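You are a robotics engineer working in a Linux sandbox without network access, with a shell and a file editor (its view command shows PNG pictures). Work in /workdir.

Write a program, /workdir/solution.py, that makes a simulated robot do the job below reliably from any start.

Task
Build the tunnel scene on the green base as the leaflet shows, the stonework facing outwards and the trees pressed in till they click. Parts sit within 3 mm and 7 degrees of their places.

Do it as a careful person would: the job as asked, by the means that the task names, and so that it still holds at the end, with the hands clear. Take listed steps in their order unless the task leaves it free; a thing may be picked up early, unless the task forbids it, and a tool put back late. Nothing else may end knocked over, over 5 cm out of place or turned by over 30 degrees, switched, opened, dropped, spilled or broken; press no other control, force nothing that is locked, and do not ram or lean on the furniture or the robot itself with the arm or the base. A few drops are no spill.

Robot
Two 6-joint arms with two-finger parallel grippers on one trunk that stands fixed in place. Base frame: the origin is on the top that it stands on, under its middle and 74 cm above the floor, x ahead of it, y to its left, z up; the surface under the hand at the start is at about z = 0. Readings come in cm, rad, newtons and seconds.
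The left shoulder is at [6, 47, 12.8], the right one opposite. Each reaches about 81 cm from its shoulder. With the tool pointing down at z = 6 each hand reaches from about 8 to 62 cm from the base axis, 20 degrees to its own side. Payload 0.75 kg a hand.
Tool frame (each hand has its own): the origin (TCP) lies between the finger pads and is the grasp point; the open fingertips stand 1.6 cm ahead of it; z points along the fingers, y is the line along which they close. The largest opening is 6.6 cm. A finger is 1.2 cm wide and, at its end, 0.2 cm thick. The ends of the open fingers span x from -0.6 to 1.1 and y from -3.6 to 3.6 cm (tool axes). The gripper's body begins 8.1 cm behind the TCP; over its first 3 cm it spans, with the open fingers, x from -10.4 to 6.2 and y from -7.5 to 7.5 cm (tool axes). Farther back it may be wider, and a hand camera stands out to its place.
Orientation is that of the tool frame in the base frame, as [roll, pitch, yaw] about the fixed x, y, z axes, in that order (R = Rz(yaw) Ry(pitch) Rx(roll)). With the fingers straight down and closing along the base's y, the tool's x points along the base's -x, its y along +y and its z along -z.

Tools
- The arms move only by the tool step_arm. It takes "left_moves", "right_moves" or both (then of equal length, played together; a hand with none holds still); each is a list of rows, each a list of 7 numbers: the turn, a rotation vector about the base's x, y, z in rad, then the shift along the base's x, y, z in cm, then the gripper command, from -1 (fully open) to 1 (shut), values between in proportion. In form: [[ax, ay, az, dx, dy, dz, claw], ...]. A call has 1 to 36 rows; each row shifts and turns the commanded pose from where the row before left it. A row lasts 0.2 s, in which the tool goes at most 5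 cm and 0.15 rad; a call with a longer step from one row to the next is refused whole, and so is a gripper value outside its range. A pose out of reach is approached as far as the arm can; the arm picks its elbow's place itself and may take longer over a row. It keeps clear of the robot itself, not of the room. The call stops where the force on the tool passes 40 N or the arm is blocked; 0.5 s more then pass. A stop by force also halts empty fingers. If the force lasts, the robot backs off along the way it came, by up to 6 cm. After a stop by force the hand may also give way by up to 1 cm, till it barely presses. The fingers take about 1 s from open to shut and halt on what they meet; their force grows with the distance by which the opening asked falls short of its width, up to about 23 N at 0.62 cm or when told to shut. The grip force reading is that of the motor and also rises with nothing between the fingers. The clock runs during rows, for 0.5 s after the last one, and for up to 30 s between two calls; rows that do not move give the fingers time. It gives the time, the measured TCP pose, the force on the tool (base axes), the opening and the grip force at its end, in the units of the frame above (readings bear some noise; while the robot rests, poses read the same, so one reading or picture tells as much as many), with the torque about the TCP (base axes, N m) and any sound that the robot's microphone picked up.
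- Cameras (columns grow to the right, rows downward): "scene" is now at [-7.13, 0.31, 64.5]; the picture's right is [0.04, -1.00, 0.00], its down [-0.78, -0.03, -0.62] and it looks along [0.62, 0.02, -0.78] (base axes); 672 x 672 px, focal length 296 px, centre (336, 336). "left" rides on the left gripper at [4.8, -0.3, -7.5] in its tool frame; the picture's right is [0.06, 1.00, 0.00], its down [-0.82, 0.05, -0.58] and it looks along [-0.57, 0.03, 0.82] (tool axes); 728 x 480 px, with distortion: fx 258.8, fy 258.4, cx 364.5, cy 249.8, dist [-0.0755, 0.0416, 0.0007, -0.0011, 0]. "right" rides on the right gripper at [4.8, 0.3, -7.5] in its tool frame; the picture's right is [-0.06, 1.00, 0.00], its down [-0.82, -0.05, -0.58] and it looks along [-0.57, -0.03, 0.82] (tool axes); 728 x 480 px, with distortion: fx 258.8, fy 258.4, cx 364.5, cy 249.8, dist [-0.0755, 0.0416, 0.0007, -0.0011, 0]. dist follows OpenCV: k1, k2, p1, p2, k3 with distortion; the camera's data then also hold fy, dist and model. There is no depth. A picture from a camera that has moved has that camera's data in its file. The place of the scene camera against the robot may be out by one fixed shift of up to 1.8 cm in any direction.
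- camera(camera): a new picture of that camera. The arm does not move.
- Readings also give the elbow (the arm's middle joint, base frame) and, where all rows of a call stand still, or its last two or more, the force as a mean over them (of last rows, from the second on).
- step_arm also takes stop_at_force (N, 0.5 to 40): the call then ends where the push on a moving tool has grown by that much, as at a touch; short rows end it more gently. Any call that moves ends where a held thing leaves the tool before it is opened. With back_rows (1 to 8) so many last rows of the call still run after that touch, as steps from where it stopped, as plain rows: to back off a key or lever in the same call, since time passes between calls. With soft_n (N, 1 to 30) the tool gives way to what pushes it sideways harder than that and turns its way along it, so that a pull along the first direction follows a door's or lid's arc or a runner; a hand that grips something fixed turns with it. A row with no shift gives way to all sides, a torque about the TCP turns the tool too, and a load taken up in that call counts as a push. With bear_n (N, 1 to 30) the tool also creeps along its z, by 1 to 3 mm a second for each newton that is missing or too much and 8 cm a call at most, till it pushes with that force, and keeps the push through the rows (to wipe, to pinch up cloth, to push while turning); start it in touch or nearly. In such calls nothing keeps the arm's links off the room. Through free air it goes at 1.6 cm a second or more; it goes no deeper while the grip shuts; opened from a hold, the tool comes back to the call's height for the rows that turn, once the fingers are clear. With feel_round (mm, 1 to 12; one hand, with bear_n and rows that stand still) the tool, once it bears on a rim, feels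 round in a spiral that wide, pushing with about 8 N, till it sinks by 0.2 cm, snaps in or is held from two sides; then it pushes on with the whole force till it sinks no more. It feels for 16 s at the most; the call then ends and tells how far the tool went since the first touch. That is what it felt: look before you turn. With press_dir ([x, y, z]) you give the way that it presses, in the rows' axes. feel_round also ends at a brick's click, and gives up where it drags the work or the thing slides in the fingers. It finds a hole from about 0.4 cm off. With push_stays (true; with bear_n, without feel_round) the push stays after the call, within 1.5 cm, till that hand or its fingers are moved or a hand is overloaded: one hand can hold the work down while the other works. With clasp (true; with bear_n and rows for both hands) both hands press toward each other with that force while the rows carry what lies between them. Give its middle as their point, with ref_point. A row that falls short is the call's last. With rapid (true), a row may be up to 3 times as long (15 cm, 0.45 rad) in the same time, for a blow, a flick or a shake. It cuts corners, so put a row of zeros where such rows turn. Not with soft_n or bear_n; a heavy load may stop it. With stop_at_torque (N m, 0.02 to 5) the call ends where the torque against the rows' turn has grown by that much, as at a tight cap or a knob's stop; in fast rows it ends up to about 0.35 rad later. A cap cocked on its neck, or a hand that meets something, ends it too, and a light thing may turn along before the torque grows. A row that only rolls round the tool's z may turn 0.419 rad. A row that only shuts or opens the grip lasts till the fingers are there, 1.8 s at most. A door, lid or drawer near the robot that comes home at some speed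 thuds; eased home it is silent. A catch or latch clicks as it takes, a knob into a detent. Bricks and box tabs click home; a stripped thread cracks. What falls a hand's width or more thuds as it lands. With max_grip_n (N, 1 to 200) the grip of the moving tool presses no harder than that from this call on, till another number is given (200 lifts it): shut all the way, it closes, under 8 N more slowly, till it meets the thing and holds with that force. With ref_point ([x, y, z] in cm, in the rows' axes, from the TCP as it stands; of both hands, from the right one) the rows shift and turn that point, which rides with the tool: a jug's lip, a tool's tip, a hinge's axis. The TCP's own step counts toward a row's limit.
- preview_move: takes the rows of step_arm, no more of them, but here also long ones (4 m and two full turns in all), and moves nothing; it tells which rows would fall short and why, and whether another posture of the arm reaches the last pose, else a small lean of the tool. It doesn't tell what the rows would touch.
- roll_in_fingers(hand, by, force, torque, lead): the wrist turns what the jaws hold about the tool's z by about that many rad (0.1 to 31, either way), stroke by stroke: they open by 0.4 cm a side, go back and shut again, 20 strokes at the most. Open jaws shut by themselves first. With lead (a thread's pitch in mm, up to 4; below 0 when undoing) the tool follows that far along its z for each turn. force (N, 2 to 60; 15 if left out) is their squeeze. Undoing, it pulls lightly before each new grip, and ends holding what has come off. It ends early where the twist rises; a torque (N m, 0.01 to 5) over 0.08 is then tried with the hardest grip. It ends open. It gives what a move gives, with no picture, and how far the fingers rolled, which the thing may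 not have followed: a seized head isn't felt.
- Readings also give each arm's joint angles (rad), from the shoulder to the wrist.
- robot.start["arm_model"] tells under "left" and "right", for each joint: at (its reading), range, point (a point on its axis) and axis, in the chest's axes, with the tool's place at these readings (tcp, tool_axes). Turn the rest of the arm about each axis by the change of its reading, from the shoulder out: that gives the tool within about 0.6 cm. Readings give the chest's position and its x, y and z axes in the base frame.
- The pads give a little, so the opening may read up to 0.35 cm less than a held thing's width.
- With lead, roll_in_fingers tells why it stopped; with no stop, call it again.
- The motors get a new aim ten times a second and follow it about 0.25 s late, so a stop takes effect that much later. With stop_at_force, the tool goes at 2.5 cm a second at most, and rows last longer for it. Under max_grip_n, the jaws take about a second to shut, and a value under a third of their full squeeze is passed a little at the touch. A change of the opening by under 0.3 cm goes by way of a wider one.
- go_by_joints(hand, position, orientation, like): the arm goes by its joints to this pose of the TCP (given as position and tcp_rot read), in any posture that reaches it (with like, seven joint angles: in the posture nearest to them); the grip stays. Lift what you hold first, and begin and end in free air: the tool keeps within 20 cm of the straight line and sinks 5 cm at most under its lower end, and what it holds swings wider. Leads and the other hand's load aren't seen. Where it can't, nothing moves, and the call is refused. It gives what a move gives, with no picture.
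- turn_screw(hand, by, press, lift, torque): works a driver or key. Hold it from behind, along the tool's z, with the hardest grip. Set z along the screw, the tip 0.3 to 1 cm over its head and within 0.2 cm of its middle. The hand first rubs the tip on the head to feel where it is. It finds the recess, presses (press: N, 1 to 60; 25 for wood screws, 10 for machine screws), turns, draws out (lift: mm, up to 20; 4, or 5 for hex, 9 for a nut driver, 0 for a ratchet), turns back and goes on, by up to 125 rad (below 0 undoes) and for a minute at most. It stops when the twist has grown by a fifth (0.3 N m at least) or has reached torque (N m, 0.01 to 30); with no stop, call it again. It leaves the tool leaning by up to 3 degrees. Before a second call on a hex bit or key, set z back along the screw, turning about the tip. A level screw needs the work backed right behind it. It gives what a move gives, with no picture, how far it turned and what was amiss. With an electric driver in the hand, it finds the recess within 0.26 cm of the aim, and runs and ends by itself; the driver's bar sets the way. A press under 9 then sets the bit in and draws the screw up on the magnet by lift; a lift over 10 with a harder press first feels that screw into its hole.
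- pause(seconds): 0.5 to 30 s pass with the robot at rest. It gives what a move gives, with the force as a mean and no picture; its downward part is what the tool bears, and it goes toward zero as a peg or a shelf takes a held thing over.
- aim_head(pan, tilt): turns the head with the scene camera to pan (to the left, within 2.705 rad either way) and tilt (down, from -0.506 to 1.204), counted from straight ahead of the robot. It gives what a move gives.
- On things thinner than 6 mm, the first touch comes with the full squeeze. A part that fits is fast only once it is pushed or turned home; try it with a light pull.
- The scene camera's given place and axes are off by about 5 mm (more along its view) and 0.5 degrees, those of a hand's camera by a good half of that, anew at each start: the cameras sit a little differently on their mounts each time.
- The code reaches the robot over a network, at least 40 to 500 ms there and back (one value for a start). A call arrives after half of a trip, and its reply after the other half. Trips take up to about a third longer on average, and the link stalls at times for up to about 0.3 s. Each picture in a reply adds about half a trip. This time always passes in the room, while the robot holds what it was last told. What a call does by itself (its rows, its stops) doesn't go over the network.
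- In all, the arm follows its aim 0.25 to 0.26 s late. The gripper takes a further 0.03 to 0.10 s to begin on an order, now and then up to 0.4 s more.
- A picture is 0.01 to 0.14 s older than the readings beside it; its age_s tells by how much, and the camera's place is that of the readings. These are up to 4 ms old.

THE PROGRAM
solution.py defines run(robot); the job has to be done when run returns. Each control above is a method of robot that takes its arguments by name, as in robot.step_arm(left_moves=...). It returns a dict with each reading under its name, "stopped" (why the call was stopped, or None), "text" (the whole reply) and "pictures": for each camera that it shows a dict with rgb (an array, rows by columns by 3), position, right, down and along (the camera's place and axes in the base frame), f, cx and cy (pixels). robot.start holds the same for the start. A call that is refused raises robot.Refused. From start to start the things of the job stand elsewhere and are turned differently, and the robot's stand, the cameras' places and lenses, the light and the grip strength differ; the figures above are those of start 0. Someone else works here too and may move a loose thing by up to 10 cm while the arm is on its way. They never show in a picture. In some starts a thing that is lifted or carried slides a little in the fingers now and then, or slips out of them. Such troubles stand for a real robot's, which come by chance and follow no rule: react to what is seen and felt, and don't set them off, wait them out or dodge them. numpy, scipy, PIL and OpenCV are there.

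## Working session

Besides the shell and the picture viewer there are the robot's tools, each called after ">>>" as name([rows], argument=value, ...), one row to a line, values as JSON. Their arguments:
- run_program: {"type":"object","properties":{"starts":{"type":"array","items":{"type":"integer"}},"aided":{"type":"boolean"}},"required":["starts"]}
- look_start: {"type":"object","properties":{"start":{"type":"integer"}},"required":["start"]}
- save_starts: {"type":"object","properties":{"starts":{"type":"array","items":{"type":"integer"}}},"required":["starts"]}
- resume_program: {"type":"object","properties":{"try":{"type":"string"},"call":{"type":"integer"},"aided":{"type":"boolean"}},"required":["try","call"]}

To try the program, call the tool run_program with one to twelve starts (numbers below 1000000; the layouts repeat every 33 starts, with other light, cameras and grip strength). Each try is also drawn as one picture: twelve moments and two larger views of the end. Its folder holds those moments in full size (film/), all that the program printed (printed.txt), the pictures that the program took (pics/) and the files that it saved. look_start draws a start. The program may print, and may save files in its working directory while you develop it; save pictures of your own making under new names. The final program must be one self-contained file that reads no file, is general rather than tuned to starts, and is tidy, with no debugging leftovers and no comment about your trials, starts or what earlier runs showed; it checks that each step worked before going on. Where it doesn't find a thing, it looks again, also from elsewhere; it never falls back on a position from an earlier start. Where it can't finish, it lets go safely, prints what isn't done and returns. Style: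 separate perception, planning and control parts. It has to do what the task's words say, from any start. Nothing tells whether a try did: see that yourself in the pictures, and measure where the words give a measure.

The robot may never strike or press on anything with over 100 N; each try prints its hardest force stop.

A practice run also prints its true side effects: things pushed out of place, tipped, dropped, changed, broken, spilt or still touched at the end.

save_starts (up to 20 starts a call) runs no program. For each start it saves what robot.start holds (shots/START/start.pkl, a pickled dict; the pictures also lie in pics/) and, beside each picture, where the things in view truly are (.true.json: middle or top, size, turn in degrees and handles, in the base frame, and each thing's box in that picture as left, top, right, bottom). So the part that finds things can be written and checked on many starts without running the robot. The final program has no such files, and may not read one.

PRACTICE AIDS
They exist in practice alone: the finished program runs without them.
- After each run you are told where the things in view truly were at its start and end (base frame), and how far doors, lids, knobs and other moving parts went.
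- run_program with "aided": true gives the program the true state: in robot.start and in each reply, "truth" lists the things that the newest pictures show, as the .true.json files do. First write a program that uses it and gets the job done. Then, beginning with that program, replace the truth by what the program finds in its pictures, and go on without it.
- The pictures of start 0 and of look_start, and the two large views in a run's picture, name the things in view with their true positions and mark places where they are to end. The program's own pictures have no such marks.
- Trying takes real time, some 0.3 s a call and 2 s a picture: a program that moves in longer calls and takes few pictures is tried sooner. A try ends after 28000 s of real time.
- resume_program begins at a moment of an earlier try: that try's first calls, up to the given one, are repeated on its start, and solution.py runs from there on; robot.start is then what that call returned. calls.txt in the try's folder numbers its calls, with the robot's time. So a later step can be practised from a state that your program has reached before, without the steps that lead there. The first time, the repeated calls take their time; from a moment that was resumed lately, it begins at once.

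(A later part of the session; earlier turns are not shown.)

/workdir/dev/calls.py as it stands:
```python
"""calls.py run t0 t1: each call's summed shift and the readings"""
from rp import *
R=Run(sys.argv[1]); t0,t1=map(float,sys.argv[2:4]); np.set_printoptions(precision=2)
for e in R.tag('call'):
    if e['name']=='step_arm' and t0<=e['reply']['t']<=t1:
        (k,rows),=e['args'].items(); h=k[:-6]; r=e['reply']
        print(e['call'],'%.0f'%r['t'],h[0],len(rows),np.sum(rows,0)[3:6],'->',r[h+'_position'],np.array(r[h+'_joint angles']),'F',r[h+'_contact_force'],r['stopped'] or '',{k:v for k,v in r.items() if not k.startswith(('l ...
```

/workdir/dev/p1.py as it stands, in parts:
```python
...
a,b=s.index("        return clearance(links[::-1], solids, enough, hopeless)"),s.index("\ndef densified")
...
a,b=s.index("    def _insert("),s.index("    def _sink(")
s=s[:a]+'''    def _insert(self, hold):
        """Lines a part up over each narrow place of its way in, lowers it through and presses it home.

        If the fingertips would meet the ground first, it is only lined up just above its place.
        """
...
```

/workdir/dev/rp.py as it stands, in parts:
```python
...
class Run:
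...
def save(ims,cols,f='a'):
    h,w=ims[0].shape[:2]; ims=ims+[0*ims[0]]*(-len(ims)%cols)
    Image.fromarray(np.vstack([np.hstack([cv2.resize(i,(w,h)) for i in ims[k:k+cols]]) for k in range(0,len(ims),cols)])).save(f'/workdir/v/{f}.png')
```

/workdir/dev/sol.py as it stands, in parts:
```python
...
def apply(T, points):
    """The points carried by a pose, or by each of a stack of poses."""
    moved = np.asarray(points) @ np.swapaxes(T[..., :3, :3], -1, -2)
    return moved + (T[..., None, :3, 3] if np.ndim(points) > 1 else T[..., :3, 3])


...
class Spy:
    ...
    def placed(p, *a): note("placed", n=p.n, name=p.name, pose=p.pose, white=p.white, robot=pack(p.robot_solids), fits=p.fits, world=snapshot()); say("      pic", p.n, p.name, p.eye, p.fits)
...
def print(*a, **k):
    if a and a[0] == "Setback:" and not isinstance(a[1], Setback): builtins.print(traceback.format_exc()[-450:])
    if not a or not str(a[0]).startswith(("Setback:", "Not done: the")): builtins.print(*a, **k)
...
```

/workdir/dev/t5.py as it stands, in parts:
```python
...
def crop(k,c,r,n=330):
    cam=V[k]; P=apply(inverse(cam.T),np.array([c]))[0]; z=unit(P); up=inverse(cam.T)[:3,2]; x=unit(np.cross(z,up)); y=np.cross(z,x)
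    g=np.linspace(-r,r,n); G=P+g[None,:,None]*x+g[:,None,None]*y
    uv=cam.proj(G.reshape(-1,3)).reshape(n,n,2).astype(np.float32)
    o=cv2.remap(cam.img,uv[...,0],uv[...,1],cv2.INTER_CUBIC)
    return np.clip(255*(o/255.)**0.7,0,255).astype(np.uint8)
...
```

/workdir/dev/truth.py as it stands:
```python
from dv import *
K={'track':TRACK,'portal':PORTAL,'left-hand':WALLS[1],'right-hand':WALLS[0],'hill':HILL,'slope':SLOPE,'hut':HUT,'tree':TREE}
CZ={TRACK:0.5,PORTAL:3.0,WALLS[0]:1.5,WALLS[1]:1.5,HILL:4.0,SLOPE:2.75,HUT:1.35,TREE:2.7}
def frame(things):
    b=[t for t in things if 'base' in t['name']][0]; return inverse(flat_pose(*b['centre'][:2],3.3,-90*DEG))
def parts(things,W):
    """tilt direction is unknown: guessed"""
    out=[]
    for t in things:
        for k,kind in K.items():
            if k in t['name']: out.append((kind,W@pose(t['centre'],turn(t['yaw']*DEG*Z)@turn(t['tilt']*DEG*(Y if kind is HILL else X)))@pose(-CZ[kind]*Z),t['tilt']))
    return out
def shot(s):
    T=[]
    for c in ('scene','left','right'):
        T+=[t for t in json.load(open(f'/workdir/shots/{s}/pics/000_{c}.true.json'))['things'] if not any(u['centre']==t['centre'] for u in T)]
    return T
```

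```bash
cd /workdir/dev && ./py calls.py 026_238 1920 2000 | cut -c1-200 | head -50; cat rp.py | head -70; ls ../runs/026_start238 | head
```

```text
778 1922 r 10 [-4.41 13.63 -0.19] -> [47.92, -11.4, 15.69] [0.68 0.79 0.   0.58 0.07 1.77 1.77] F [-13.6, -11.7, -5.2]  {"right joints allow a turn about the tool's z of": [1.222, -4.712]}
780 1929 r 14 [-20.92 -29.61   9.52] -> [27.04, -41.04, 25.93] [ 0.28 -0.46  0.    1.92 -0.    1.68  0.28] F [-1.1, 0.3, 0.3]  {"right joints allow a turn about the tool's z of": [2.793, -3.316]}
781 1933 l 14 [ 28.97  -2.88 -10.13] -> [55.87, 38.12, 15.43] [ 0.24  0.54  0.    1.04 -0.16  1.55 -0.81] F [-8.4, 1.6, -1.7]  {"left joints allow a turn about the tool's z of": [2.094, -3.84]}
783 1939 l 23 [-0.53 -5.45  0.92] -> [55.2, 32.74, 15.7] [0.16 0.36 0.   1.38 0.35 1.16 0.93] F [-5.6, 0.1, -2.2]  {"left joints allow a turn about the tool's z of": [3.84, -2.094]}
785 1946 l 15 [-35.89 -27.51  -1.03] -> [19.5, 5.32, 14.96] [ 1.29  0.21  0.    1.57 -0.08  1.24  1.27] F [0.3, -1.3, 0.3]  {"left joints allow a turn about the tool's z of": [4.189, -1.745]}
787 1949 l 15 [11.28 -1.34  1.86] -> [19.29, 0.16, 16.02] [1.1  0.58 0.   1.03 0.49 1.71 1.65] F [5.9, -12.7, 1.5] stopped in row 10 (left hand): the arm was blocked (hand on something outside); the c
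788 1953 l 16 [ 7.91 40.83 10.35] -> [26.89, 41.22, 27.64] [ 0.24 -0.47  0.    1.86  0.03  1.74  0.22] F [-1.5, 1.9, 0.3]  {"left joints allow a turn about the tool's z of": [3.142, -2.793], 'stops so
790 1956 l 5 [ 0.25 -0.13 -1.12] -> [27.25, 40.99, 26.51] [ 0.27 -0.45  0.    1.88  0.    1.71  0.25] F [-1.0, 2.1, -0.5]  {"left joints allow a turn about the tool's z of": [3.316, -2.793], 'stops so
791 1959 r 12 [ 7.78 23.26 -9.76] -> [34.69, -17.87, 15.64] [ 0.8   0.07  0.    1.74 -0.02  1.15  0.32] F [-0.3, -0.1, 0.4]  {"right joints allow a turn about the tool's z of": [2.618, -3.316], 'stops
793 1964 r 19 [ 3.47  6.79 -0.42] -> [38.49, -11.25, 15.05] [ 0.88  0.59  0.    0.98 -0.11  1.74  2.2 ] F [0.3, 0.1, 1.9]  {"right joints allow a turn about the tool's z of": [0.698, -5.236], 'stops s
795 1971 r 16 [-11.37 -29.91  10.14] -> [26.81, -40.79, 25.96] [ 0.29 -0.47  0.    1.92  0.    1.69  0.29] F [-1.5, -0.1, -0.4]  {"right joints allow a turn about the tool's z of": [2.618, -3.316], 's
796 1975 l 14 [  9.84 -32.41  -9.26] -> [36.85, 8.48, 16.29] [ 0.83  0.23  0.    1.54  0.2   1.01 -0.12] F [-2.4, 0.2, -1.1]  {"left joints allow a turn about the tool's z of": [2.793, -3.142], 'stops
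798 1980 l 17 [-2.23 -6.37 -0.48] -> [34.96, 2.3, 15.95] [ 1.06  0.62  0.    0.89 -0.17  1.58  1.73] F [-3.1, 3.8, -1.0]  {"left joints allow a turn about the tool's z of": [4.712, -1.222], 'stops so 
800 1985 l 9 [-17.51   0.67  -0.06] -> [17.25, 2.93, 15.85] [ 1.35  0.26  0.    1.47 -0.08  1.29  2.06] F [-0.8, 1.2, -2.4]  {"left joints allow a turn about the tool's z of": [5.061, -0.873], 'stops 
802 1989 l 14 [12.97  3.2   0.98] -> [30.46, 6.18, 16.84] [0.73 0.53 0.   1.22 0.78 1.67 1.72] F [1.7, -0.7, 0.2]  {"left joints allow a turn about the tool's z of": [4.712, -1.222], 'stops so far': 1
804 1996 l 16 [-3.15 34.97  8.35] -> [27.24, 41.0, 25.91] [ 0.28 -0.45  0.    1.91 -0.    1.69  0.27] F [-1.7, -1.0, -1.8]  {"left joints allow a turn about the tool's z of": [3.316, -2.793], 'stops s
805 1998 r 10 [ 3.13 16.   -8.19] -> [30.07, -24.95, 17.42] [ 0.73 -0.09  0.    1.86  0.01  1.37  0.43] F [-1.0, -1.1, -1.7]  {"right joints allow a turn about the tool's z of": [2.618, -3.491], 'stop
"""replay helpers: rebuild pictures and worlds from a run's log"""
from dv import *
from truth import K,CZ,frame
from types import SimpleNamespace as NS
import sol
class Run:
    def __init__(s,name):
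        s.dir=name if name.startswith('/') else sorted(glob.glob('/workdir/runs/'+name.replace('_','_start')))[-1]; s.name=s.dir.split('/')[-1].replace('start','')
        s.log=pickle.load(open(s.dir+'/log.pkl','rb'))
        s.files={int(f.split('/')[-1].split('_')[0]):f for f in glob.glob(s.dir+'/pics/*.png')}
        fs=sorted(glob.glob(s.dir+'/pics/*.png'),key=lambda f:int(f.split('/')[-1].split('_')[0]))[3:]
        s.cam={e['n']:e for e in s.log if e['tag']=='call' and e['name']=='camera'}
        s.files=dict(zip(range(len(s.cam)-len(fs)+1,len(s.cam)+1),fs))
        s.placed={e['n']:e for e in s.log if e['tag']=='placed'}
        tr=s.log[0]['reply'].get('truth'); s.W=frame(tr) if tr else None
    def tag(s,t): return [e for e in s.log if e['tag']==t]
    def pic(s,n):
        e=s.placed[n]; assert e['name'] in s.files[n]; p=Picture(e['name'],{**s.cam[n]['reply']['pic'],'rgb':np.array(Image.open(s.files[n]).convert('RGB'))})
        p.n=n; p.pose=e['pose']; p.white=e['white']; p.robot_solids=[(SHAPES[i],T) for i,T in e['robot']]; return p
    def world(s,d):
        c=Calibration(d['stand']); c.state=d['state'].copy(); w=World(c,{h:NS(q=d['q'][h],opening=d['opening'][h]) for h in HANDS}); w.leaflet=d['leaflet']; w.uncharted=d['uncharted']
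        w.parts=[Part(KINDS[k],T,None if i is None else KINDS[k].seats[i]) for k,T,i in d['parts']]
        if d['hold']: h,i,g,T,l=d['hold']; w.hold=Hold(h,w.parts[i],Grasp(w.parts[i].kind.grips[min(g,len(w.parts[i].kind.grips)-1)],T,l))
        return w
    def truth(s,ns):
        """[(kind, centre in world, yaw in world, tilt)]"""
        out=[]
        for n in ns:
            for t in s.cam[n]['reply'].get('truth',[]):
                for k,kind in K.items():
                    c=apply(s.W,t['centre'])
                    if k in t['name'] and not any(o[0] is kind and length(o[1]-c)<.3 for o in out): out.append((kind,c,t['yaw']+90,t['tilt']))
        return out
    def err(s,kind,T,ns):
        c=apply(T,CZ[kind]*Z); L=[t for t in s.truth(ns) if t[0] is kind]
        if not L: return None
        t=min(L,key=lambda t:length(t[1]-c)); per=360/kind.symmetry; dy=(np.arctan2(T[1,0],T[0,0])/DEG-t[2]+per/2)%per-per/2
        return np.array([*(c-t[1]),dy*(kind is not TREE),np.arccos(T[2,2].clip(-1,1))/DEG-t[3]])
def runs(pat): 
    for d in sorted(glob.glob('/workdir/runs/'+pat.replace('_','_start')+('' if '_' in pat else '_*'))):
        if glob.glob(d+'/log.pkl'): yield Run(d)
def save(ims,cols,f='a'):
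    h,w=ims[0].shape[:2]; ims=ims+[0*ims[0]]*(-len(ims)%cols)
    Image.fromarray(np.vstack([np.hstack([cv2.resize(i,(w,h)) for i in ims[k:k+cols]]) for k in range(0,len(ims),cols)])).save(f'/workdir/v/{f}.png')
calls.txt
film
film.png
log.pkl
pics
printed.txt
solution.py
trace.txt
```

```bash
cd /workdir && cat src/e_parts.py
```

```text
# ======================================================================================
# Perception: finding and measuring the parts
# ======================================================================================

DIRECTIONS = unit(np.array([v for v in product(range(-2, 3), repeat=3) if 2 in np.abs(v)], float))
RIGHT_ANGLES = Rotation.create_group("O").as_matrix()
ATTITUDES = np.concatenate([turn(yaw * Z) @ RIGHT_ANGLES for yaw in np.arange(4) * np.pi / 8])
LOOSE = spread_of(0.4, 0.1)  # the doubt about a pose that has been found by colours alone


@cache
class Skin:
    """Patches that cover a shape's surface, and from which directions the shape itself doesn't hide them."""

    def __init__(self, shape, samples=20000):
        triangles = np.concatenate([hull.points[hull.simplices] for hull in shape.hulls])
        normals = np.concatenate([hull.equations[:, :3] for hull in shape.hulls])
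        materials = np.repeat(shape.materials, [hull.nsimplex for hull in shape.hulls])
        areas = length(np.cross(triangles[:, 1] - triangles[:, 0], triangles[:, 2] - triangles[:, 0])) / 2
        face = RANDOM.choice(len(areas), samples, p=areas / areas.sum())
        points = np.einsum("nk,nkc->nc", RANDOM.dirichlet((1, 1, 1), samples), triangles[face])
        outside = shape.distance(points + 0.01 * normals[face]) > 0
        points, face = points[outside], face[outside]
        size = np.sqrt(areas.sum() * outside.mean() / 150)
        keys = np.column_stack([np.round(points / size), np.round(normals[face] * 0.9), materials[face]])
        keys, patch, counts = np.unique(keys, axis=0, return_inverse=True, return_counts=True)
        sums = np.column_stack([np.bincount(patch, column) for column in np.hstack([points, normals[face]]).T])
        self.points = (sums[:, :3] / counts[:, None]).astype(np.float32)
        self.areas = (sums[:, 3:] * areas.sum() / samples).astype(np.float32)
        self.materials = keys[:, -1].astype(int)
        self.open = np.array([shape.cast(eye, self.points - eye)[0] > 0.99 for eye in 50 * DIRECTIONS])
        self.open |= DIRECTIONS @ unit(self.areas).T < 0.1


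class View:
    """A square cut from a picture around some place.

    For each cell and material, `gain` tells from -1 to 1 how much the colour speaks for that material and
    against the solids that are known to be there.
    """

    def __init__(self, picture, solids, centre, radius, cells=128):
        self.picture, self.solids, self.cells = picture, solids, cells
        along = unit(centre - picture.eye)
        right = unit(np.cross(picture.pose[:3, 1], along))
        self.pose = pose(picture.eye, np.column_stack([right, np.cross(along, right), along]))
        self.pitch = 2 * radius / length(centre - picture.eye) / cells
        span = (np.arange(cells) - (cells - 1) / 2) * self.pitch
        self.rays = grid(span, span, 1.0).reshape(-1, 3) @ self.pose[:3, :3].T
        depth, known = (a.reshape(cells, cells) for a in cast(solids + picture.robot_solids, picture.eye, self.rays))
        pixels = picture.project(picture.eye + self.rays).reshape(cells, cells, 2)
        tints = picture.tints(picture.sample(pixels))
        likeness = np.array([np.maximum(-3.5 * np.log1p(tint_misfit(tints, material) / 6), -5) for material in TINTS])
        background = np.max([np.where(widened(known == material, 1), likeness[material], -5) for material in TINTS], 0)
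        telling = picture.frames(pixels) & (known != MOTLEY) & (known >= 0)
        telling[[0, -1], :] = telling[:, [0, -1]] = False
        self.gain = np.clip((likeness - background) / 2, -1, 1) * telling
        self.depth, self.known = np.where(telling, depth, 0).astype(np.float32), known

    def cell(self, local):
        """Row and column for points in the view's own axes."""
        scale = np.float32(1 / self.pitch) / np.maximum(local[..., 2], 0.1)
        return tuple(np.clip(local[..., k] * scale + self.cells / 2, 0, self.cells - 1).astype(int) for k in (1, 0))

    def score(self, shape, poses):
        """Roughly the gain over a shape's outline, in square cm, for each of many poses."""
        skin, relative = Skin(shape), (inverse(self.pose) @ poses).astype(np.float32)
        local = apply(relative, skin.points)
        cell = self.cell(local)
        toward = unit(inverse(relative)[:, :3, 3] - shape.middle).astype(np.float32)
        shown = np.maximum(toward @ skin.areas.T, 0) * skin.open[(toward @ DIRECTIONS.T).argmax(1)]
        return (shown * self.gain[(skin.materials, *cell)] * (local[..., 2] < self.depth[cell] + 0.2)).sum(1)

    def density(self, shape, points):
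        """How much of the surroundings of each point has the shape's colours."""
        local = apply(inverse(self.pose), points)
        blur = 0.35 * shape.radius / np.median(local[:, 2]) / self.pitch
        colour = cv2.GaussianBlur(np.maximum(self.gain[main_materials(shape)].max(0), 0), (0, 0), blur)
        return colour[self.cell(local)] * (local[:, 2] < self.depth[self.cell(local)])

    def cover(self, shape, T):
        """Gain and area inside a shape's outline, then those of a band around it, in square cm."""
        depth, material = (a.reshape(self.depth.shape) for a in cast([(shape, T)], self.picture.eye, self.rays))
        size = self.pitch * length(apply(T, shape.middle) - self.picture.eye)
        inside = (depth < self.depth + 0.05) & (self.known != material)
        band = widened(material >= 0, 0.7 / size) & ~widened(material >= 0, 0.25 / size) & (self.depth > 0)
        beside = self.gain[main_materials(shape)].max(0)[band] > 0.5
        return np.array([self.gain[(material[inside], *np.nonzero(inside))].sum(), inside.sum(),
                         beside.sum(), band.sum()]) * size ** 2


def widened(mask, cells):
    return cv2.dilate(mask.astype(np.uint8), np.ones((2 * round(cells) + 1,) * 2, np.uint8)) > 0


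@cache
def main_materials(shape):
    areas = np.bincount(Skin(shape).materials, length(Skin(shape).areas))
    return np.flatnonzero(areas > 0.25 * areas.sum())


def pattern_evidence(kind, T, pictures, solids):
    """Above zero where the pictures show a part's patterned face on the side on which the pose has it.

    A pattern makes the brightness vary along the face by more than the grain does, which the hue shows.
    """
    face, through = kind.pattern[0].reshape(-1, 3), kind.pattern[1]
    evidence = 0.0
    for picture in pictures:
        toward = apply(inverse(T), picture.eye) - face.mean(0)
        facing = -unit(through) @ unit(toward)
        points = face if facing > 0 else face + through
        points = points[picture.sees(apply(T, points), solids)]
        if len(points) > 15:
            pixels = np.array([picture.project(apply(T, points + 0.14 * side * X)) for side in SIDES])
            grain, _, roughness = np.median(picture.tints(picture.sample(pixels)).std(0), 0)
            clarity = np.clip((abs(facing) * picture.focal[0] / length(toward) - 1.5) / 3.5, 0, 1)
            evidence += np.sign(facing) * clarity * np.clip(np.log(roughness / (0.009 + 2 * grain) + 1e-6), -1, 1)
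    return evidence


class Sighting:
    """A part's pose as fitted to some views, with the measures of how well it explains them."""

    def __init__(self, kind, views, expected, spread, start=None):
        pictures, solids = [view.picture for view in views], views[0].solids
        fit = Fit(kind.shape, pictures, solids, expected, spread, (7, 5, 4, 3, 2), start)
        self.pose, self.spread, self.agreement, self.extent = fit.pose, fit.spread, fit.agreement, fit.extent
        gain, self.area, beside, band = sum(view.cover(kind.shape, self.pose) for view in views)
        self.support, self.spill = gain / max(self.area, 1), beside / max(band, 1)
        self.pattern = pattern_evidence(kind, self.pose, pictures, solids) if kind.pattern else 1.0
        self.quality = self.agreement + 0.5 * (self.support - self.spill)
        self.present = self.agreement > 0.4 and self.agreement + self.support > 0.68
        self.merit = (gain - beside) * (0.5 + self.agreement) * (1 + 0.2 * np.tanh(self.pattern))


def climb(shape, views, poses, spread, rounds=9):
    """Improves many poses at once by ever smaller random steps, drops the worse ones and gives the best first."""
    jolt = np.linalg.cholesky(spread).T
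    for k in range(rounds):
        steps = RANDOM.normal(size=(len(poses), max(8, 200 // len(poses)), 6)) @ jolt * 0.8 ** k
        steps[:, 0] = 0
        tried = nudged(poses[:, None] @ pose(shape.middle), steps) @ pose(-shape.middle)
        scores = sum(view.score(shape, tried.reshape(-1, 4, 4)) for view in views).reshape(len(poses), -1)
        kept = np.argsort(-scores.max(1))[:max(6, int(0.72 * len(poses)))]
        poses = tried[kept, scores.argmax(1)[kept]]
    return poses


def displacement(kind, A, B):
    """How far the corners of a part lie apart at two poses, at the most."""
    if kind.symmetry > 2:
        return length(apply(A, kind.shape.corners * Z) - apply(B, kind.shape.corners * Z)).max()
    twins = B @ pose(rotation=spin(Z, np.arange(kind.symmetry) * 2 * np.pi / kind.symmetry))
    return length(apply(A, kind.shape.corners) - apply(twins, kind.shape.corners)).max(1).min()


def sits_at(kind, T, seat):
    """Whether a part at some pose is well within what the task allows for a seat; it can't truly be lower."""
    off = np.maximum(apply(T, kind.shape.middle) - apply(seat, kind.shape.middle), (-np.inf, -np.inf, 0))
    on_rim = kind is TRACK and abs(off @ seat[:3, 1]) > 0.12
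    return not on_rim and length(off) < 0.25 and T[2, 2] > np.cos(4.5 * DEG) and displacement(kind, T, seat) < 0.55


def leans_at(kind, T, seat):
    """Whether a part is a portal that stands in a seat, but has tipped against the side of its slot."""
    tipped = [seat @ pose(-0.6 * Z, spin(X, lean)) @ pose(0.6 * Z) for lean in (-LEAN, LEAN)]
    return (kind is PORTAL and abs(T[:3, 2] @ seat[:3, 1]) > 0.45 * LEAN
            and min(displacement(kind, T, leaning) for leaning in tipped) < 0.65)


def distinct(kind, poses, count):
    """The first so many of the poses that differ clearly from one another."""
    kept = []
    for T in poses:
        if len(kept) < count and all(displacement(kind, T, other) > 0.2 * kind.shape.radius for other in kept):
            kept.append(T)
    return kept


def right_way_round(kind, views, sighting, trust=0.0):
    """A sighting, or one with the part turned by right angles if its merit is greater by the share `trust`."""
    turned = sighting.pose @ pose(kind.shape.middle, RIGHT_ANGLES) @ pose(-kind.shape.middle)
    turned = turned[np.argsort(-sum(view.score(kind.shape, turned) for view in views))]
    rival = max((Sighting(kind, views, T, LOOSE) for T in distinct(kind, [sighting.pose, *turned], 5)[1:]),
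                key=lambda s: s.merit)
    better = rival.present and rival.merit > sighting.merit + trust * abs(sighting.merit)
    return rival if better else sighting


def find_part(kind, views, centre, radius, likely):
    """Searches views from several sides for a part near a place; gives a sighting or None.

    Some likely poses are tried first, then all attitudes.
    """
    shape = kind.shape

    def promising(poses):
        scores = sum(view.score(shape, poses) for view in views)
        return poses[scores > max(0.7 * scores.max(), len(views))]

    perches = np.array([T for T in likely if length((T[:3, 3] - centre)[:2]) < radius])
    if len(perches):
        sightings = [Sighting(kind, views, T, spread_of(0.1, 0.02)) for T in promising(perches)]
        sightings = [s for s in sightings if s.agreement > 0.45 and s.support > 0.5 and s.pattern > 0.1]
        if sightings:
            return max(sightings, key=lambda s: s.support * s.agreement)
    span = np.arange(-radius, radius + 0.1, 0.7)
    points = np.concatenate([grid(centre[0] + span, centre[1] + span, z).reshape(-1, 3)
                             for z in np.arange(TABLE_TOP + 0.4, 11, 0.7)])
    density = np.sort([view.density(shape, points) for view in views], 0)
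    density = (density[-2] + density.mean(0)) / 2
    if density.max() < 0.15:
        return None
    poses = pose(points[density.argmax()], ATTITUDES) @ pose(-shape.middle)
    poses = promising(climb(shape, views, poses, spread_of(0.17 * shape.radius, 0.2), rounds=12))
    if not len(poses):
        return None
    best = max((Sighting(kind, views, T, LOOSE) for T in distinct(kind, poses, 3)), key=lambda s: s.merit)
    best = right_way_round(kind, views, best)
    central = abs(apply(best.pose, shape.middle) - centre)[:2].max() < radius + 1.5
    support, spill = (0.5, 0.25) if central else (0.8, 0.1)
    plain = best.agreement > 0.48 + 10 / max(best.extent, 1) and best.support > support and best.spill < spill
    body = apply(best.pose, shape.probes[shape.probes[:, 2] >= 0])
    possible = all(solid.distance(apply(inverse(T), body)).min() > -0.55 for solid, T in views[0].solids)
    return best if plain and possible and best.pattern > 0.1 else None


def views_of(shape, T, pictures, solids):
    """Views around a shape's expected place, from those pictures that have it before them."""
    centre = apply(T, shape.middle)
    return [View(picture, solids, centre, 1.15 * shape.radius + 2) for picture in pictures
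            if picture.frames(picture.project(centre[None]), border=-60)[0]]


def measure_again(kind, views, expected, pivot, play, upsets, trust=0.03):
    """Measures a part that is likely to be where it is expected, but may have given way.

    `play` is the covariance of its giving way and `upsets` are some larger ways to do so, in the axes of `pivot`.
    Another pose is believed only if its quality is better by `trust`.
    """

    def spread_at(point):
        lever = np.block([[np.eye(3), -skew(point - pivot[:3, 3])], [np.zeros((3, 3)), np.eye(3)]])
        lever = lever @ np.kron(np.eye(2), pivot[:3, :3])
        return lever @ play @ lever.T

    guesses = pivot @ upsets @ inverse(pivot) @ expected
    starts = climb(kind.shape, views, guesses, spread_at(apply(expected, kind.shape.middle)))
    spread = spread_at(expected[:3, 3])
    firm = Sighting(kind, views, expected, 0.03 * spread + spread_of(0.03, 0.005))
    moved = max((Sighting(kind, views, expected, 4 * spread, start) for start in (expected, *starts[::2])),
                key=lambda s: s.quality)
    return firm if firm.quality > moved.quality - trust else moved


def measure_held(kind, views, expected, tool, grip):
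    """A held part may slide down or swing between the pads."""
    pad = tool @ pose((PAD_X, 0, FINGERTIP - grip.beyond))
    slips = [pose(drop * pad[2, :3] * (1, 0, 1), spin(Y, size ** 3))
             for size in np.linspace(-1, 1, 11) for drop in (0, -0.7)]
    play = spread_of((0.25, 0.06, 0.25), (0.04, 0.12, 0.04))
    if grip.flat:
        play, held = spread_of((0.25, 0.015, 0.25), (0.004, 0.12, 0.003)), inverse(pad) @ expected
        across = held[:3, :3] @ grip.axis
        held = pose(rotation=swing(across, np.sign(across[1]) * Y)) @ held
        expected = pad @ shifted(held, -apply(held, grip.point) * Y)
    return measure_again(kind, views, expected, pad, play, np.array(slips))


def measure_resting(kind, views, expected, seated):
    """A part at rest may have shifted or may lean. A seated one is less likely to, and a seated wall least."""
    leans = pose(-0.6 * Z, spin(X, np.array([-LEAN, 0, LEAN] * 2))) @ pose(0.6 * Z)
    trust = (0.14 if kind in WALLS else 0.08) if seated else 0.03
    return measure_again(kind, views, expected, expected, spread_of(0.15, 0.05), leans, trust)


def strange_spots(picture, solids, kinds):
    """The places, largest first, where a picture shows colours of the given kinds that nothing known explains."""
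    view = View(picture, solids, apply(picture.pose, Z), 1.15, cells=400)
    materials = np.concatenate([main_materials(kind.shape) for kind in kinds])
    strange = (view.gain[materials].max(0) > 0.5) & ~widened(view.known == ROBOT, 2)
    strange = cv2.GaussianBlur(strange.astype(np.float32), (0, 0), 1.0) > 0.55
    count, labels = cv2.connectedComponents(strange.astype(np.uint8))
    spots = []
    for label in range(1, count):
        cells = np.flatnonzero(labels == label)
        depth, rays = view.depth.ravel()[cells], view.rays[cells]
        area = ((depth * view.pitch) ** 2 / length(rays)).sum()
        if area > 2.5:
            spots.append((area, picture.eye + (rays * depth[:, None] - unit(rays) * min(0.6 * area ** 0.5, 4)).mean(0)))
    return [place for _, place in sorted(spots, key=lambda spot: -spot[0])]


def spot_leaflet(picture):
    """The pose of the leaflet, which hides a stretch of the table behind the board."""
    xs = np.arange(-45, 45.1, 0.5)
    points = np.concatenate([grid(xs, np.array([15.4 + 0.84 * up]), TABLE_TOP + up) for up in (2, 4, 6)])
    tints = picture.tints(picture.sample(picture.project(points.reshape(-1, 3)).reshape(3, -1, 2)))
    paper = np.sign(tint_misfit(tints, WOOD) - 14) * picture.sees(points.reshape(-1, 3), []).reshape(3, -1)
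    return flat_pose(xs[np.convolve(paper.sum(0), np.ones(89), "same").argmax()], 0)


# ======================================================================================
# Perception: what is known of the table
# ======================================================================================

@dataclass(eq=False)
class Part:
    kind: Kind
    pose: np.ndarray
    seat: np.ndarray = None  # set once it has been seen to sit there


@dataclass(eq=False)
class Grasp:
    grip: Grip
    pose: np.ndarray  # of the tool, in the part's axes
    lead: float  # how far the tool has to back off to be free of the part


@dataclass(eq=False)
class Hold:
    hand: str
    part: Part
    grasp: Grasp


class World:
    """The robot's belief about itself and the things on the table."""

    def __init__(self, calibration, arms):
        self.calibration, self.arms = calibration, arms
        self.parts, self.hold, self.leaflet = [], None, ORIGIN
        self.uncharted = True  # tall things may stand where none are known
        self.leads = []  # the places at which parts have gone missing
        self.clicked = []  # the seats in which a tree has been heard to take hold

    def tool(self, hand):
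        return self.calibration.tool(hand, self.arms[hand].q)

    def load(self, hand):
        return self.hold.part if self.hold and self.hold.hand == hand else None

    def pose_of(self, part):
        if self.hold and self.hold.part is part:
            return self.tool(self.hold.hand) @ inverse(self.hold.grasp.pose)
        return part.pose if part.seat is None else self.calibration.base() @ part.seat

    def lose(self, part):
        self.leads.append(self.pose_of(part)[:3, 3] * (1, 1, 0))
        self.parts.remove(part)
        if self.hold and self.hold.part is part:
            self.hold = None

    def unseat(self, part):
        part.pose, part.seat = self.pose_of(part), None

    def note_sound(self, hand, sound):
        """A tree snaps as it clicks in and pops if it comes loose again, in the hole nearest to the moving hand."""
        seat = min(TREE.seats, key=lambda seat: length(gap(self.calibration.base() @ seat, self.tool(hand))[:3]))
        self.clicked = [clicked for clicked in self.clicked if clicked is not seat] + [seat] * (sound != "pop")
        for part in self.parts:
            if part.seat is seat and not self.has_clicked(seat):
                self.unseat(part)

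    def has_clicked(self, seat):
        return any(seat is clicked for clicked in self.clicked)

    def loose_parts(self, kind=None):
        return [part for part in self.parts if part.seat is None and kind in (None, part.kind)]

    def missing(self):
        """The kinds of which a part is unaccounted for, those that are easiest to tell first."""
        return [kind for kind in (HILL, SLOPE, HUT, TREE, TRACK, PORTAL, *WALLS)
                if sum(part.kind is kind for part in self.parts) < len(kind.seats)]

    def open_steps(self):
        return [(kind, seat) for kind, seat in STEPS if not any(part.seat is seat for part in self.parts)]

    def ground(self):
        return [(TABLE, ORIGIN), (BOARD, ORIGIN), (BASE, self.calibration.base())]

    def fixtures(self):
        return ([(LEAFLET, self.leaflet), (MAST, self.calibration.trunk())]
                + [(shape, ORIGIN) for shape in (CABLES, *ROOM_WALLS)]
                + [(FOOT, self.calibration.footing(hand)) for hand in HANDS])

    def things(self, but=None):
        return [(part.kind.shape, self.pose_of(part)) for part in self.parts if part is not but]

    def solids(self, but=None):
        return self.ground() + self.fixtures() + self.things(but)

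    def arm(self, hand, q=None, opening=None):
        """The solids of an arm as it stands, or at other joint readings."""
        q = self.arms[hand].q if q is None else q
        opening = self.arms[hand].opening if opening is None else opening
        return arm_solids(self.calibration.footing(hand), q + self.calibration.joint_errors(hand), opening)


class Eyes:
    """Places pictures in the world by the base and the board, and reads the parts from them."""

    MAT_SAMPLES = grid(np.arange(-15.5, 32), np.arange(-17.5, -11.6), MAT_TOP).reshape(-1, 3)
    GRASS_SAMPLES = grid(np.arange(-14.0, 15), np.array([-10.4, -3.0, 3.0, 10.4]), 0.0).reshape(-1, 3)

    def __init__(self, world):
        self.world, self.calibration = world, world.calibration
        self.whites = {name: [] for name in (*HANDS, "scene")}
        self.jaws_seen = dict.fromkeys(HANDS, 0)

    def place(self, picture):
        name, calibration, world = picture.name, self.calibration, self.world
        if name in HANDS:
            calibration.note_posture(picture)
        picture.pose = calibration.camera(picture)
        picture.white = np.median(self.whites[name] or [PLAIN_WHITE], 0)
        if name in HANDS and self.jaws_seen[name] < 3 and world.arms[name].opening > WIDE_OPEN - 0.05:
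            tool = partial(calibration.tool, name, calibration.postures[name])
            self.jaws_seen[name] += calibration.observe(picture, JAWS, tool, [], (20, 10, 5, 3, 2), 0.02).trusted
        picture.robot_solids = self._robot_solids(name)
        self._find_base(picture)
        on_board = world.things() + [(BASE, calibration.base())]
        calibration.observe(picture, BOARD, lambda state: ORIGIN, on_board, (3, 2), 0.03)
        picture.robot_solids = self._robot_solids(name)
        self._find_white(picture)
        return picture

    def _robot_solids(self, camera):
        return [solid for hand in HANDS for solid in self.world.arm(hand) if hand != camera or solid[0] is not PALM]

    def _find_base(self, picture):
        """Fits the base's edges; if they aren't where they should be, searches for the base first."""
        calibration, things = self.calibration, self.world.things()
        doubt = calibration.doubt(picture, calibration.base, BASE.points[::20])
        start = spot_base(picture, calibration.base(), 10, 10 * DEG, things)[0] if doubt > 8 else None
        reaches = [reach for reach in (14, 8, 5, 3, 2) if reach < 5 * doubt + 3.1]
        fit = calibration.observe(picture, BASE, calibration.base, things, reaches, 0.01, start)
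        if not fit.trusted and fit.extent > 150 and doubt < 3:
            start, likeness = spot_base(picture, calibration.base(), 11, 30 * DEG, things)
            fit = Fit(BASE, [picture], things, start, spread_of((0.3, 0.3, 0.01), (0.001, 0.001, 0.03)), (8, 5, 3, 2))
            if likeness > 0.3 and fit.agreement > 0.55:
                calibration.loosen_base(length(gap(fit.pose, calibration.base()) * np.repeat([1, 12], 3)))
                calibration.observe(picture, BASE, calibration.base, things, (3, 2), 0.01, fit.pose)

    def _find_white(self, picture):
        solids = self.world.solids()
        mat, grass = (points[picture.sees(points, solids)] for points in (self.MAT_SAMPLES, self.GRASS_SAMPLES))
        if len(mat) > 30 and len(grass) > 30:
            mat, grass = (picture.tints(picture.sample(picture.project(points)[None]))[0] for points in (mat, grass))
            offset = np.float32([*np.median(mat, 0)[:2], np.percentile(grass[:, 2], 60) + 0.4])
            self.whites[picture.name].append(picture.white + offset)
            picture.white = np.median(self.whites[picture.name], 0)

    def discover(self, pictures, centre):
        """Adds to the world all missing parts that the pictures show near a place."""
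        views = None
        for kind in self.world.missing():
            likely = [*kind.perches, *(self.calibration.base() @ seat for seat in kind.seats)]
            while kind in self.world.missing() and len(pictures) > 1:
                views = views or [View(picture, self.world.solids(), centre, 14, cells=192) for picture in pictures]
                sighting = find_part(kind, views, centre, 7.5, likely)
                if not sighting:
                    break
                self.world.parts.append(Part(kind, sighting.pose))
                views = None

    def has_vanished(self, part, picture):
        """Whether a picture plainly shows that a part is no longer at its place."""
        shape, T = part.kind.shape, self.world.pose_of(part)
        view = View(picture, self.world.solids(but=part), apply(T, shape.middle), shape.radius + 1, cells=48)
        gain, area = view.cover(shape, T)[:2]
        return area > 4 and gain < 0.1 * area

    def measure(self, part, pictures):
        """A sighting of a known part near its believed pose, or None if the pictures show too little of that place."""
        expected, hold = self.world.pose_of(part), self.world.hold
        views = views_of(part.kind.shape, expected, pictures, self.world.solids(but=part))
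        if sum(view.cover(part.kind.shape, expected)[1] for view in views) < 1:
            return None
        if hold and hold.part is part:
            return measure_held(part.kind, views, expected, self.world.tool(hold.hand), hold.grasp.grip)
        seated = any(sits_at(part.kind, expected, self.calibration.base() @ seat) for seat in part.kind.seats)
        sighting = measure_resting(part.kind, views, expected, seated)
        if part.seat is None and sighting.present:
            return right_way_round(part.kind, views, sighting, 0.15 if part.kind.pattern else 0.05)
        return sighting
```

```bash
cd /workdir/dev && cat > t80.py <<'E'
from rp import *
r=Run('026_238')
for e in r.log:
    if e['tag']=='call' and 1935<e['reply'].get('t',0)<1955:
        print(e['name'], e['reply'].get('t'), e.get('n'))
        for t in e['reply'].get('truth',[]) or []:
            print('   ',t['name'],np.round(t['centre'],1),t['yaw'],t['tilt'])
        if e['reply'].get('stopped'): print(e['reply'].get('text'))
E
./py t80.py | cut -c1-900; cat v1.py; cat v2.py
```

```text
step_arm 1939.1 279
step_arm 1945.6 280
step_arm 1949.0 281
None
step_arm 1953.0 281
"""v1.py run pic [pic...]: fitted outline in the measure that used that picture"""
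from rp import *
R=Run(sys.argv[1]); ims=[]
for n in map(int,sys.argv[2:]):
    e=[e for e in R.tag('measure') if n in e['pics']][0]; w=R.world(e['world']); part=w.parts[e['part']]; sh=part.kind.shape; T=e['result']['pose'] if e['result'] else w.pose_of(part)
    for k in e['pics']:
        p=R.pic(k); ims+=[show(p,it,apply(T,sh.middle),sh.radius*1.15,330,solids=w.solids(but=part),gam=.65) for it in ([],[(sh,T)])]
save(ims,4)
"""v2.py run:t ...: the discover pictures at or before time t"""
from rp import *
ims=[]
for a in sys.argv[1:]:
    n,t=a.split(':'); R=Run(n); e=[e for e in R.tag('discover') if e['t']<=float(t) and len(e['pics'])==2][-1]; w=R.world(e['world'])
    for k in e['pics']: ims.append(show(R.pic(k),[],e['centre'],9,330,solids=w.solids(),gam=.65))
save(ims,4)
```

```bash
cd /workdir/dev && cat > t80.py <<'E'
from rp import *
r=Run('026_238')
for n in (270,280,281,282,283):
    print(n,r.placed[n]['name'],r.placed[n].get('t'))
    for t in r.cam[n]['reply'].get('truth',[]) or []:
        print('   ',t['name'],np.round(t['centre'],1),t['yaw'],t['tilt'])
save([np.array(Image.open(r.files[n]).convert('RGB')) for n in (270,282)],2)
Image.open(r.files[281]).save('/workdir/v/b.png')
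E
./py t80.py | cut -c1-200
```

```text
270 scene 1875.5
    scenic base [34.1  4.5  2.2] -90.0 0
    double track [34.1 11.9  3.5] -90.0 0
    painted portal [34.1  7.4  6.3] -180.0 9
    painted right-hand wall [63.3 26.2  0.3] -91.0 90
    grassy slope [ 40.2 -22.5   4.6] -128.0 0
    double track [34.1 -3.   3.5] -90.0 0
    painted portal [34.1  1.   6.3] 0.0 2
    painted left-hand wall [28.  33.   3.8] -90.0 0
    grassy slope [ 29.8 -27.1   4.6] 149.0 0
    hollow hill [ 7.3 -9.7  4.8] -166.0 0
    lineside hut [ 17.5 -30.5   1.4] 58.0 0
    model tree [16.9 38.3  3.5] 37.0 0
    model tree [11.   1.   3.5] -22.0 0
    model tree [ 9.  23.1  3.5] 55.0 0Traceback (most recent call last):
  File "/workdir/dev/t80.py", line 6, in <module>
    print('   ',t['name'],np.round(t['centre'],1),t['yaw'],t['tilt'])
                                                  ~^^^^^^^
KeyError: 'yaw'
```

View /workdir/v/a.png

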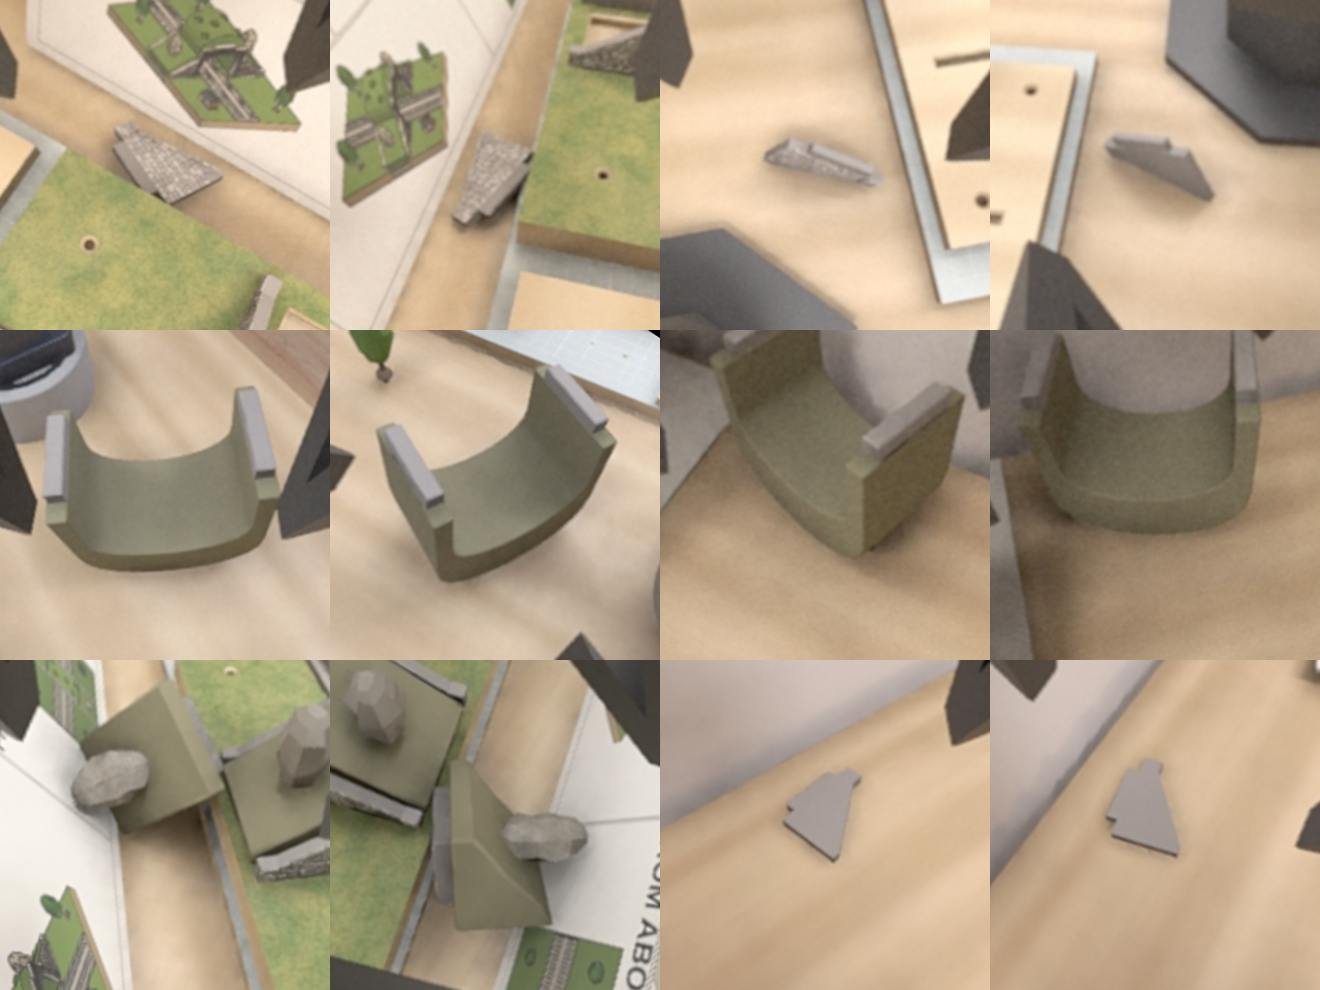

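```bash
cd /workdir/dev && cat > t80.py <<'E'
from rp import *
r=Run('026_238')
for n in (281,282):
    print(n,r.placed[n]['name'],r.placed[n].get('t'))
    for t in r.cam[n]['reply'].get('truth',[]) or []:
        print('   ',t['name'],np.round(t['centre'],1),t.get('yaw'),t.get('tilt'))
save([np.array(Image.open(r.files[n]).convert('RGB').resize((660,660))) for n in (270,282)],2)
Image.open(r.files[281]).save('/workdir/v/b.png')
for n in range(268,290):
    e=r.placed[n]; print(n,e['name'],e['t'],np.round(e['pose'][:3,3],1), np.round(apply(r.W,r.cam[n]['reply']['pic']['position']),1))
E
./py t80.py | cut -c1-200
```

```text
281 left 1945.6
    scenic base [34.1  4.5  2.2] -90.0 0
    double track [34.1 11.9  3.5] -90.0 0
    painted portal [31.6  3.3  4.3] 155.0 90
    painted left-hand wall [40.1  4.   3.6] 180.0 90
    painted right-hand wall [63.3 26.2  0.3] -91.0 90
    grassy slope [ 40.2 -22.5   4.6] -128.0 0
    double track [34.1 -3.   3.5] -90.0 0
    painted portal [34.  -2.8  4. ] -1.0 82
    painted left-hand wall [28.  33.   3.8] -90.0 0
    grassy slope [ 29.8 -27.1   4.6] 149.0 0
    hollow hill [ 7.3 -9.7  4.8] -166.0 0
    lineside hut [ 17.5 -30.5   1.4] 58.0 0
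    model tree [16.9 38.3  3.5] 37.0 0
    model tree [11.   1.   3.5] -22.0 0
    model tree [ 9.  23.1  3.5] 55.0 0
    scenery work board [30.5  4.5  1.2] -90.0 0
282 scene 1953.0
    scenic base [34.1  4.5  2.2] -90.0 0
    double track [34.1 11.9  3.5] -90.0 0
    painted portal [31.5  3.6  4.4] 152.0 89
    painted left-hand wall [40.1  4.   3.6] 180.0 90
    painted right-hand wall [63.3 26.2  0.3] -91.0 90
    grassy slope [ 40.2 -22.6   4.6] -128.0 0
    double track [34.1 -3.   3.5] -90.0 0
    painted left-hand wall [28.  33.   3.8] -90.0 0
    grassy slope [ 29.8 -27.1   4.6] 149.0 0
    hollow hill [ 7.3 -9.7  4.8] -166.0 0
    lineside hut [ 17.5 -30.5   1.4] 58.0 0
    model tree [16.9 38.3  3.5] 37.0 0
    model tree [11.   1.   3.5] -22.0 0
    model tree [ 9.  23.1  3.5] 55.0 0
    yellow lead [31.9 65.7  0.2] None None
    red lead [27.1 67.4  0.2] None None
268 right 1863.0 [ 31.  -11.2  20.7] [ 31.4 -10.7  20.3]
269 left 1871.0 [-35.2 -16.1  21.9] [-35.4 -16.2  21.6]
270 scene 1875.5 [  3.3 -42.5  61.2] [  4.5 -42.   60.4]
271 left 1880.0 [-19.8  -0.6  19.1] [-19.8  -0.5  18.9]
272 left 1884.6 [-6.3 -1.6 17.9] [-6.7 -1.9 18. ]
273 left 1890.0 [-2.4 -2.3 19.1] [-2.8 -2.4 19.2]
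274 left 1895.7 [-7.9 19.7 22.8] [-8.3 19.3 23.1]
275 right 1907.6 [14.8 -2.8 18. ] [15.2 -2.1 18.2]
276 right 1913.2 [13.8 18.3 20.8] [15.1 18.3 21.3]
277 right 1918.7 [29.3 17.6 20.5] [30.5 17.6 20.7]
278 right 1922.3 [10.8 12.1 19.9] [11.9 12.1 20.2]
279 left 1933.0 [-36.2  18.6  20.4] [-36.4  18.8  20. ]
280 left 1939.1 [-26.7  16.8  20.1] [-27.2  16.6  20. ]
281 left 1945.6 [ -1.1 -20.1  18.5] [ -1.4 -20.2  18.6]
282 scene 1953.0 [  3.3 -42.5  61.2] [  4.5 -42.   60.4]
283 right 1959.1 [25.  -5.3 18.8] [25.2 -4.7 18.9]
284 right 1964.4 [ 8.7  3.9 18. ] [ 9.7  3.7 18.2]
285 left 1974.6 [-10.   -1.6  18.2] [-9.9 -1.4 18.2]
286 left 1979.5 [ 6.2 -3.7 19.2] [ 5.8 -4.  19.3]
287 left 1984.8 [  4.4 -20.7  19.8] [  4.1 -21.1  19.9]
288 left 1988.9 [-0.5  0.3 21.3] [-0.9 -0.1 21.7]
289 right 1998.3 [30.4 -9.1 21.6] [30.7 -8.6 21.6]
```

View /workdir/v/a.png

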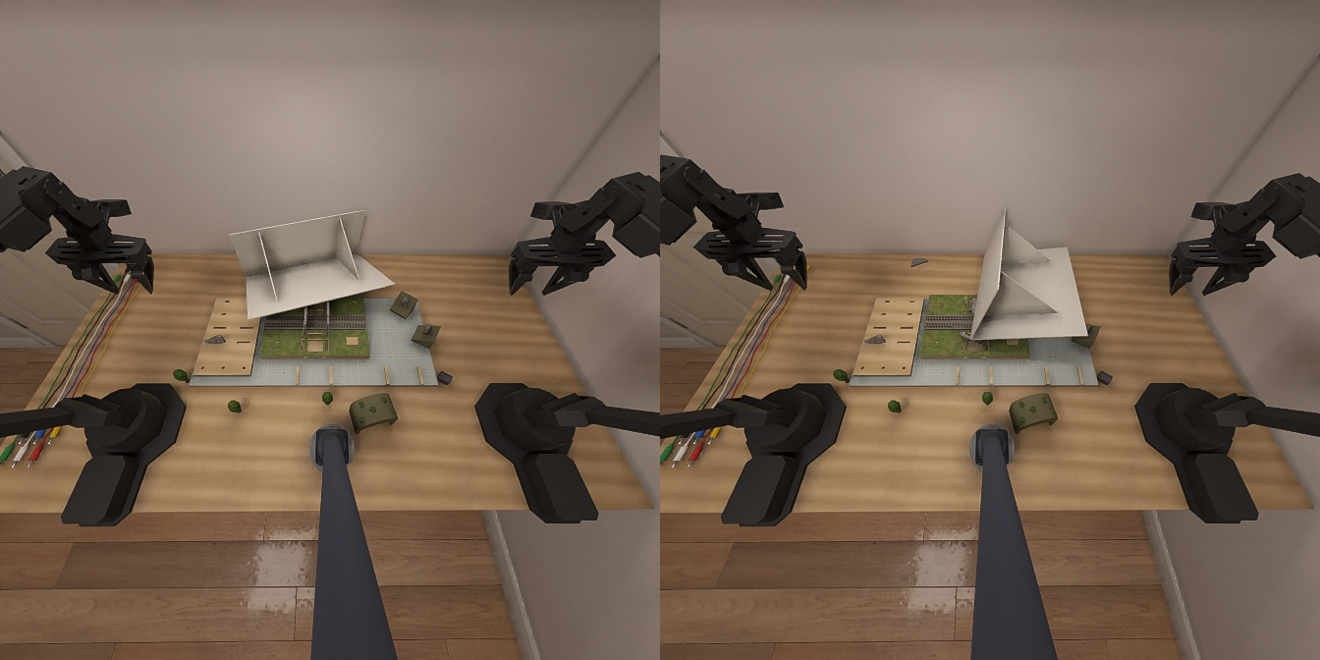

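View /workdir/v/b.png

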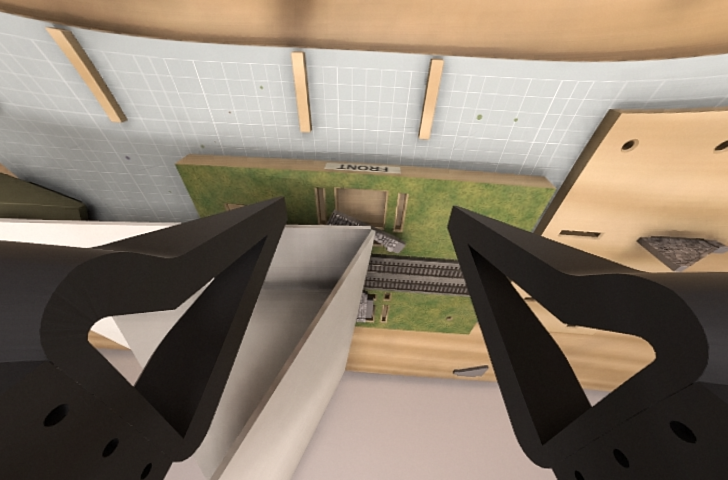

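```bash
cd /workdir/dev && cat > t80.py <<'E'
from rp import *
r=Run('026_238')
ns=[n for n,e in r.placed.items() if e['name']=='scene' and e['t']<1880]
print([(n,r.placed[n]['t']) for n in ns])
names=set()
for n in r.cam:
    for t in r.cam[n]['reply'].get('truth',[]) or []: names.add(t['name'])
print(names)
ns=[n for n in ns if n in r.files][-8:]
print(ns)
save([np.array(Image.open(r.files[n]).convert('RGB').crop((150,150,490,490)).resize((330,330))) for n in ns],4)
E
./py t80.py | cut -c1-900
```

```text
[(2, 6.1), (13, 61.5), (72, 481.8), (82, 575.2), (92, 649.8), (104, 739.2), (116, 824.6), (126, 900.5), (136, 977.4), (140, 1030.0), (184, 1324.7), (213, 1516.6), (226, 1579.7), (270, 1875.5)]
{'white plug', 'yellow lead', 'hollow hill', 'scenic base', 'painted portal', 'blue lead', 'yellow plug', 'white lead', 'painted right-hand wall', 'tunnel leaflet', 'painted left-hand wall', 'lineside hut', 'scenery work board', 'double track', 'grassy slope', 'model tree', 'red lead'}
[116, 126, 136, 140, 184, 213, 226, 270]
```

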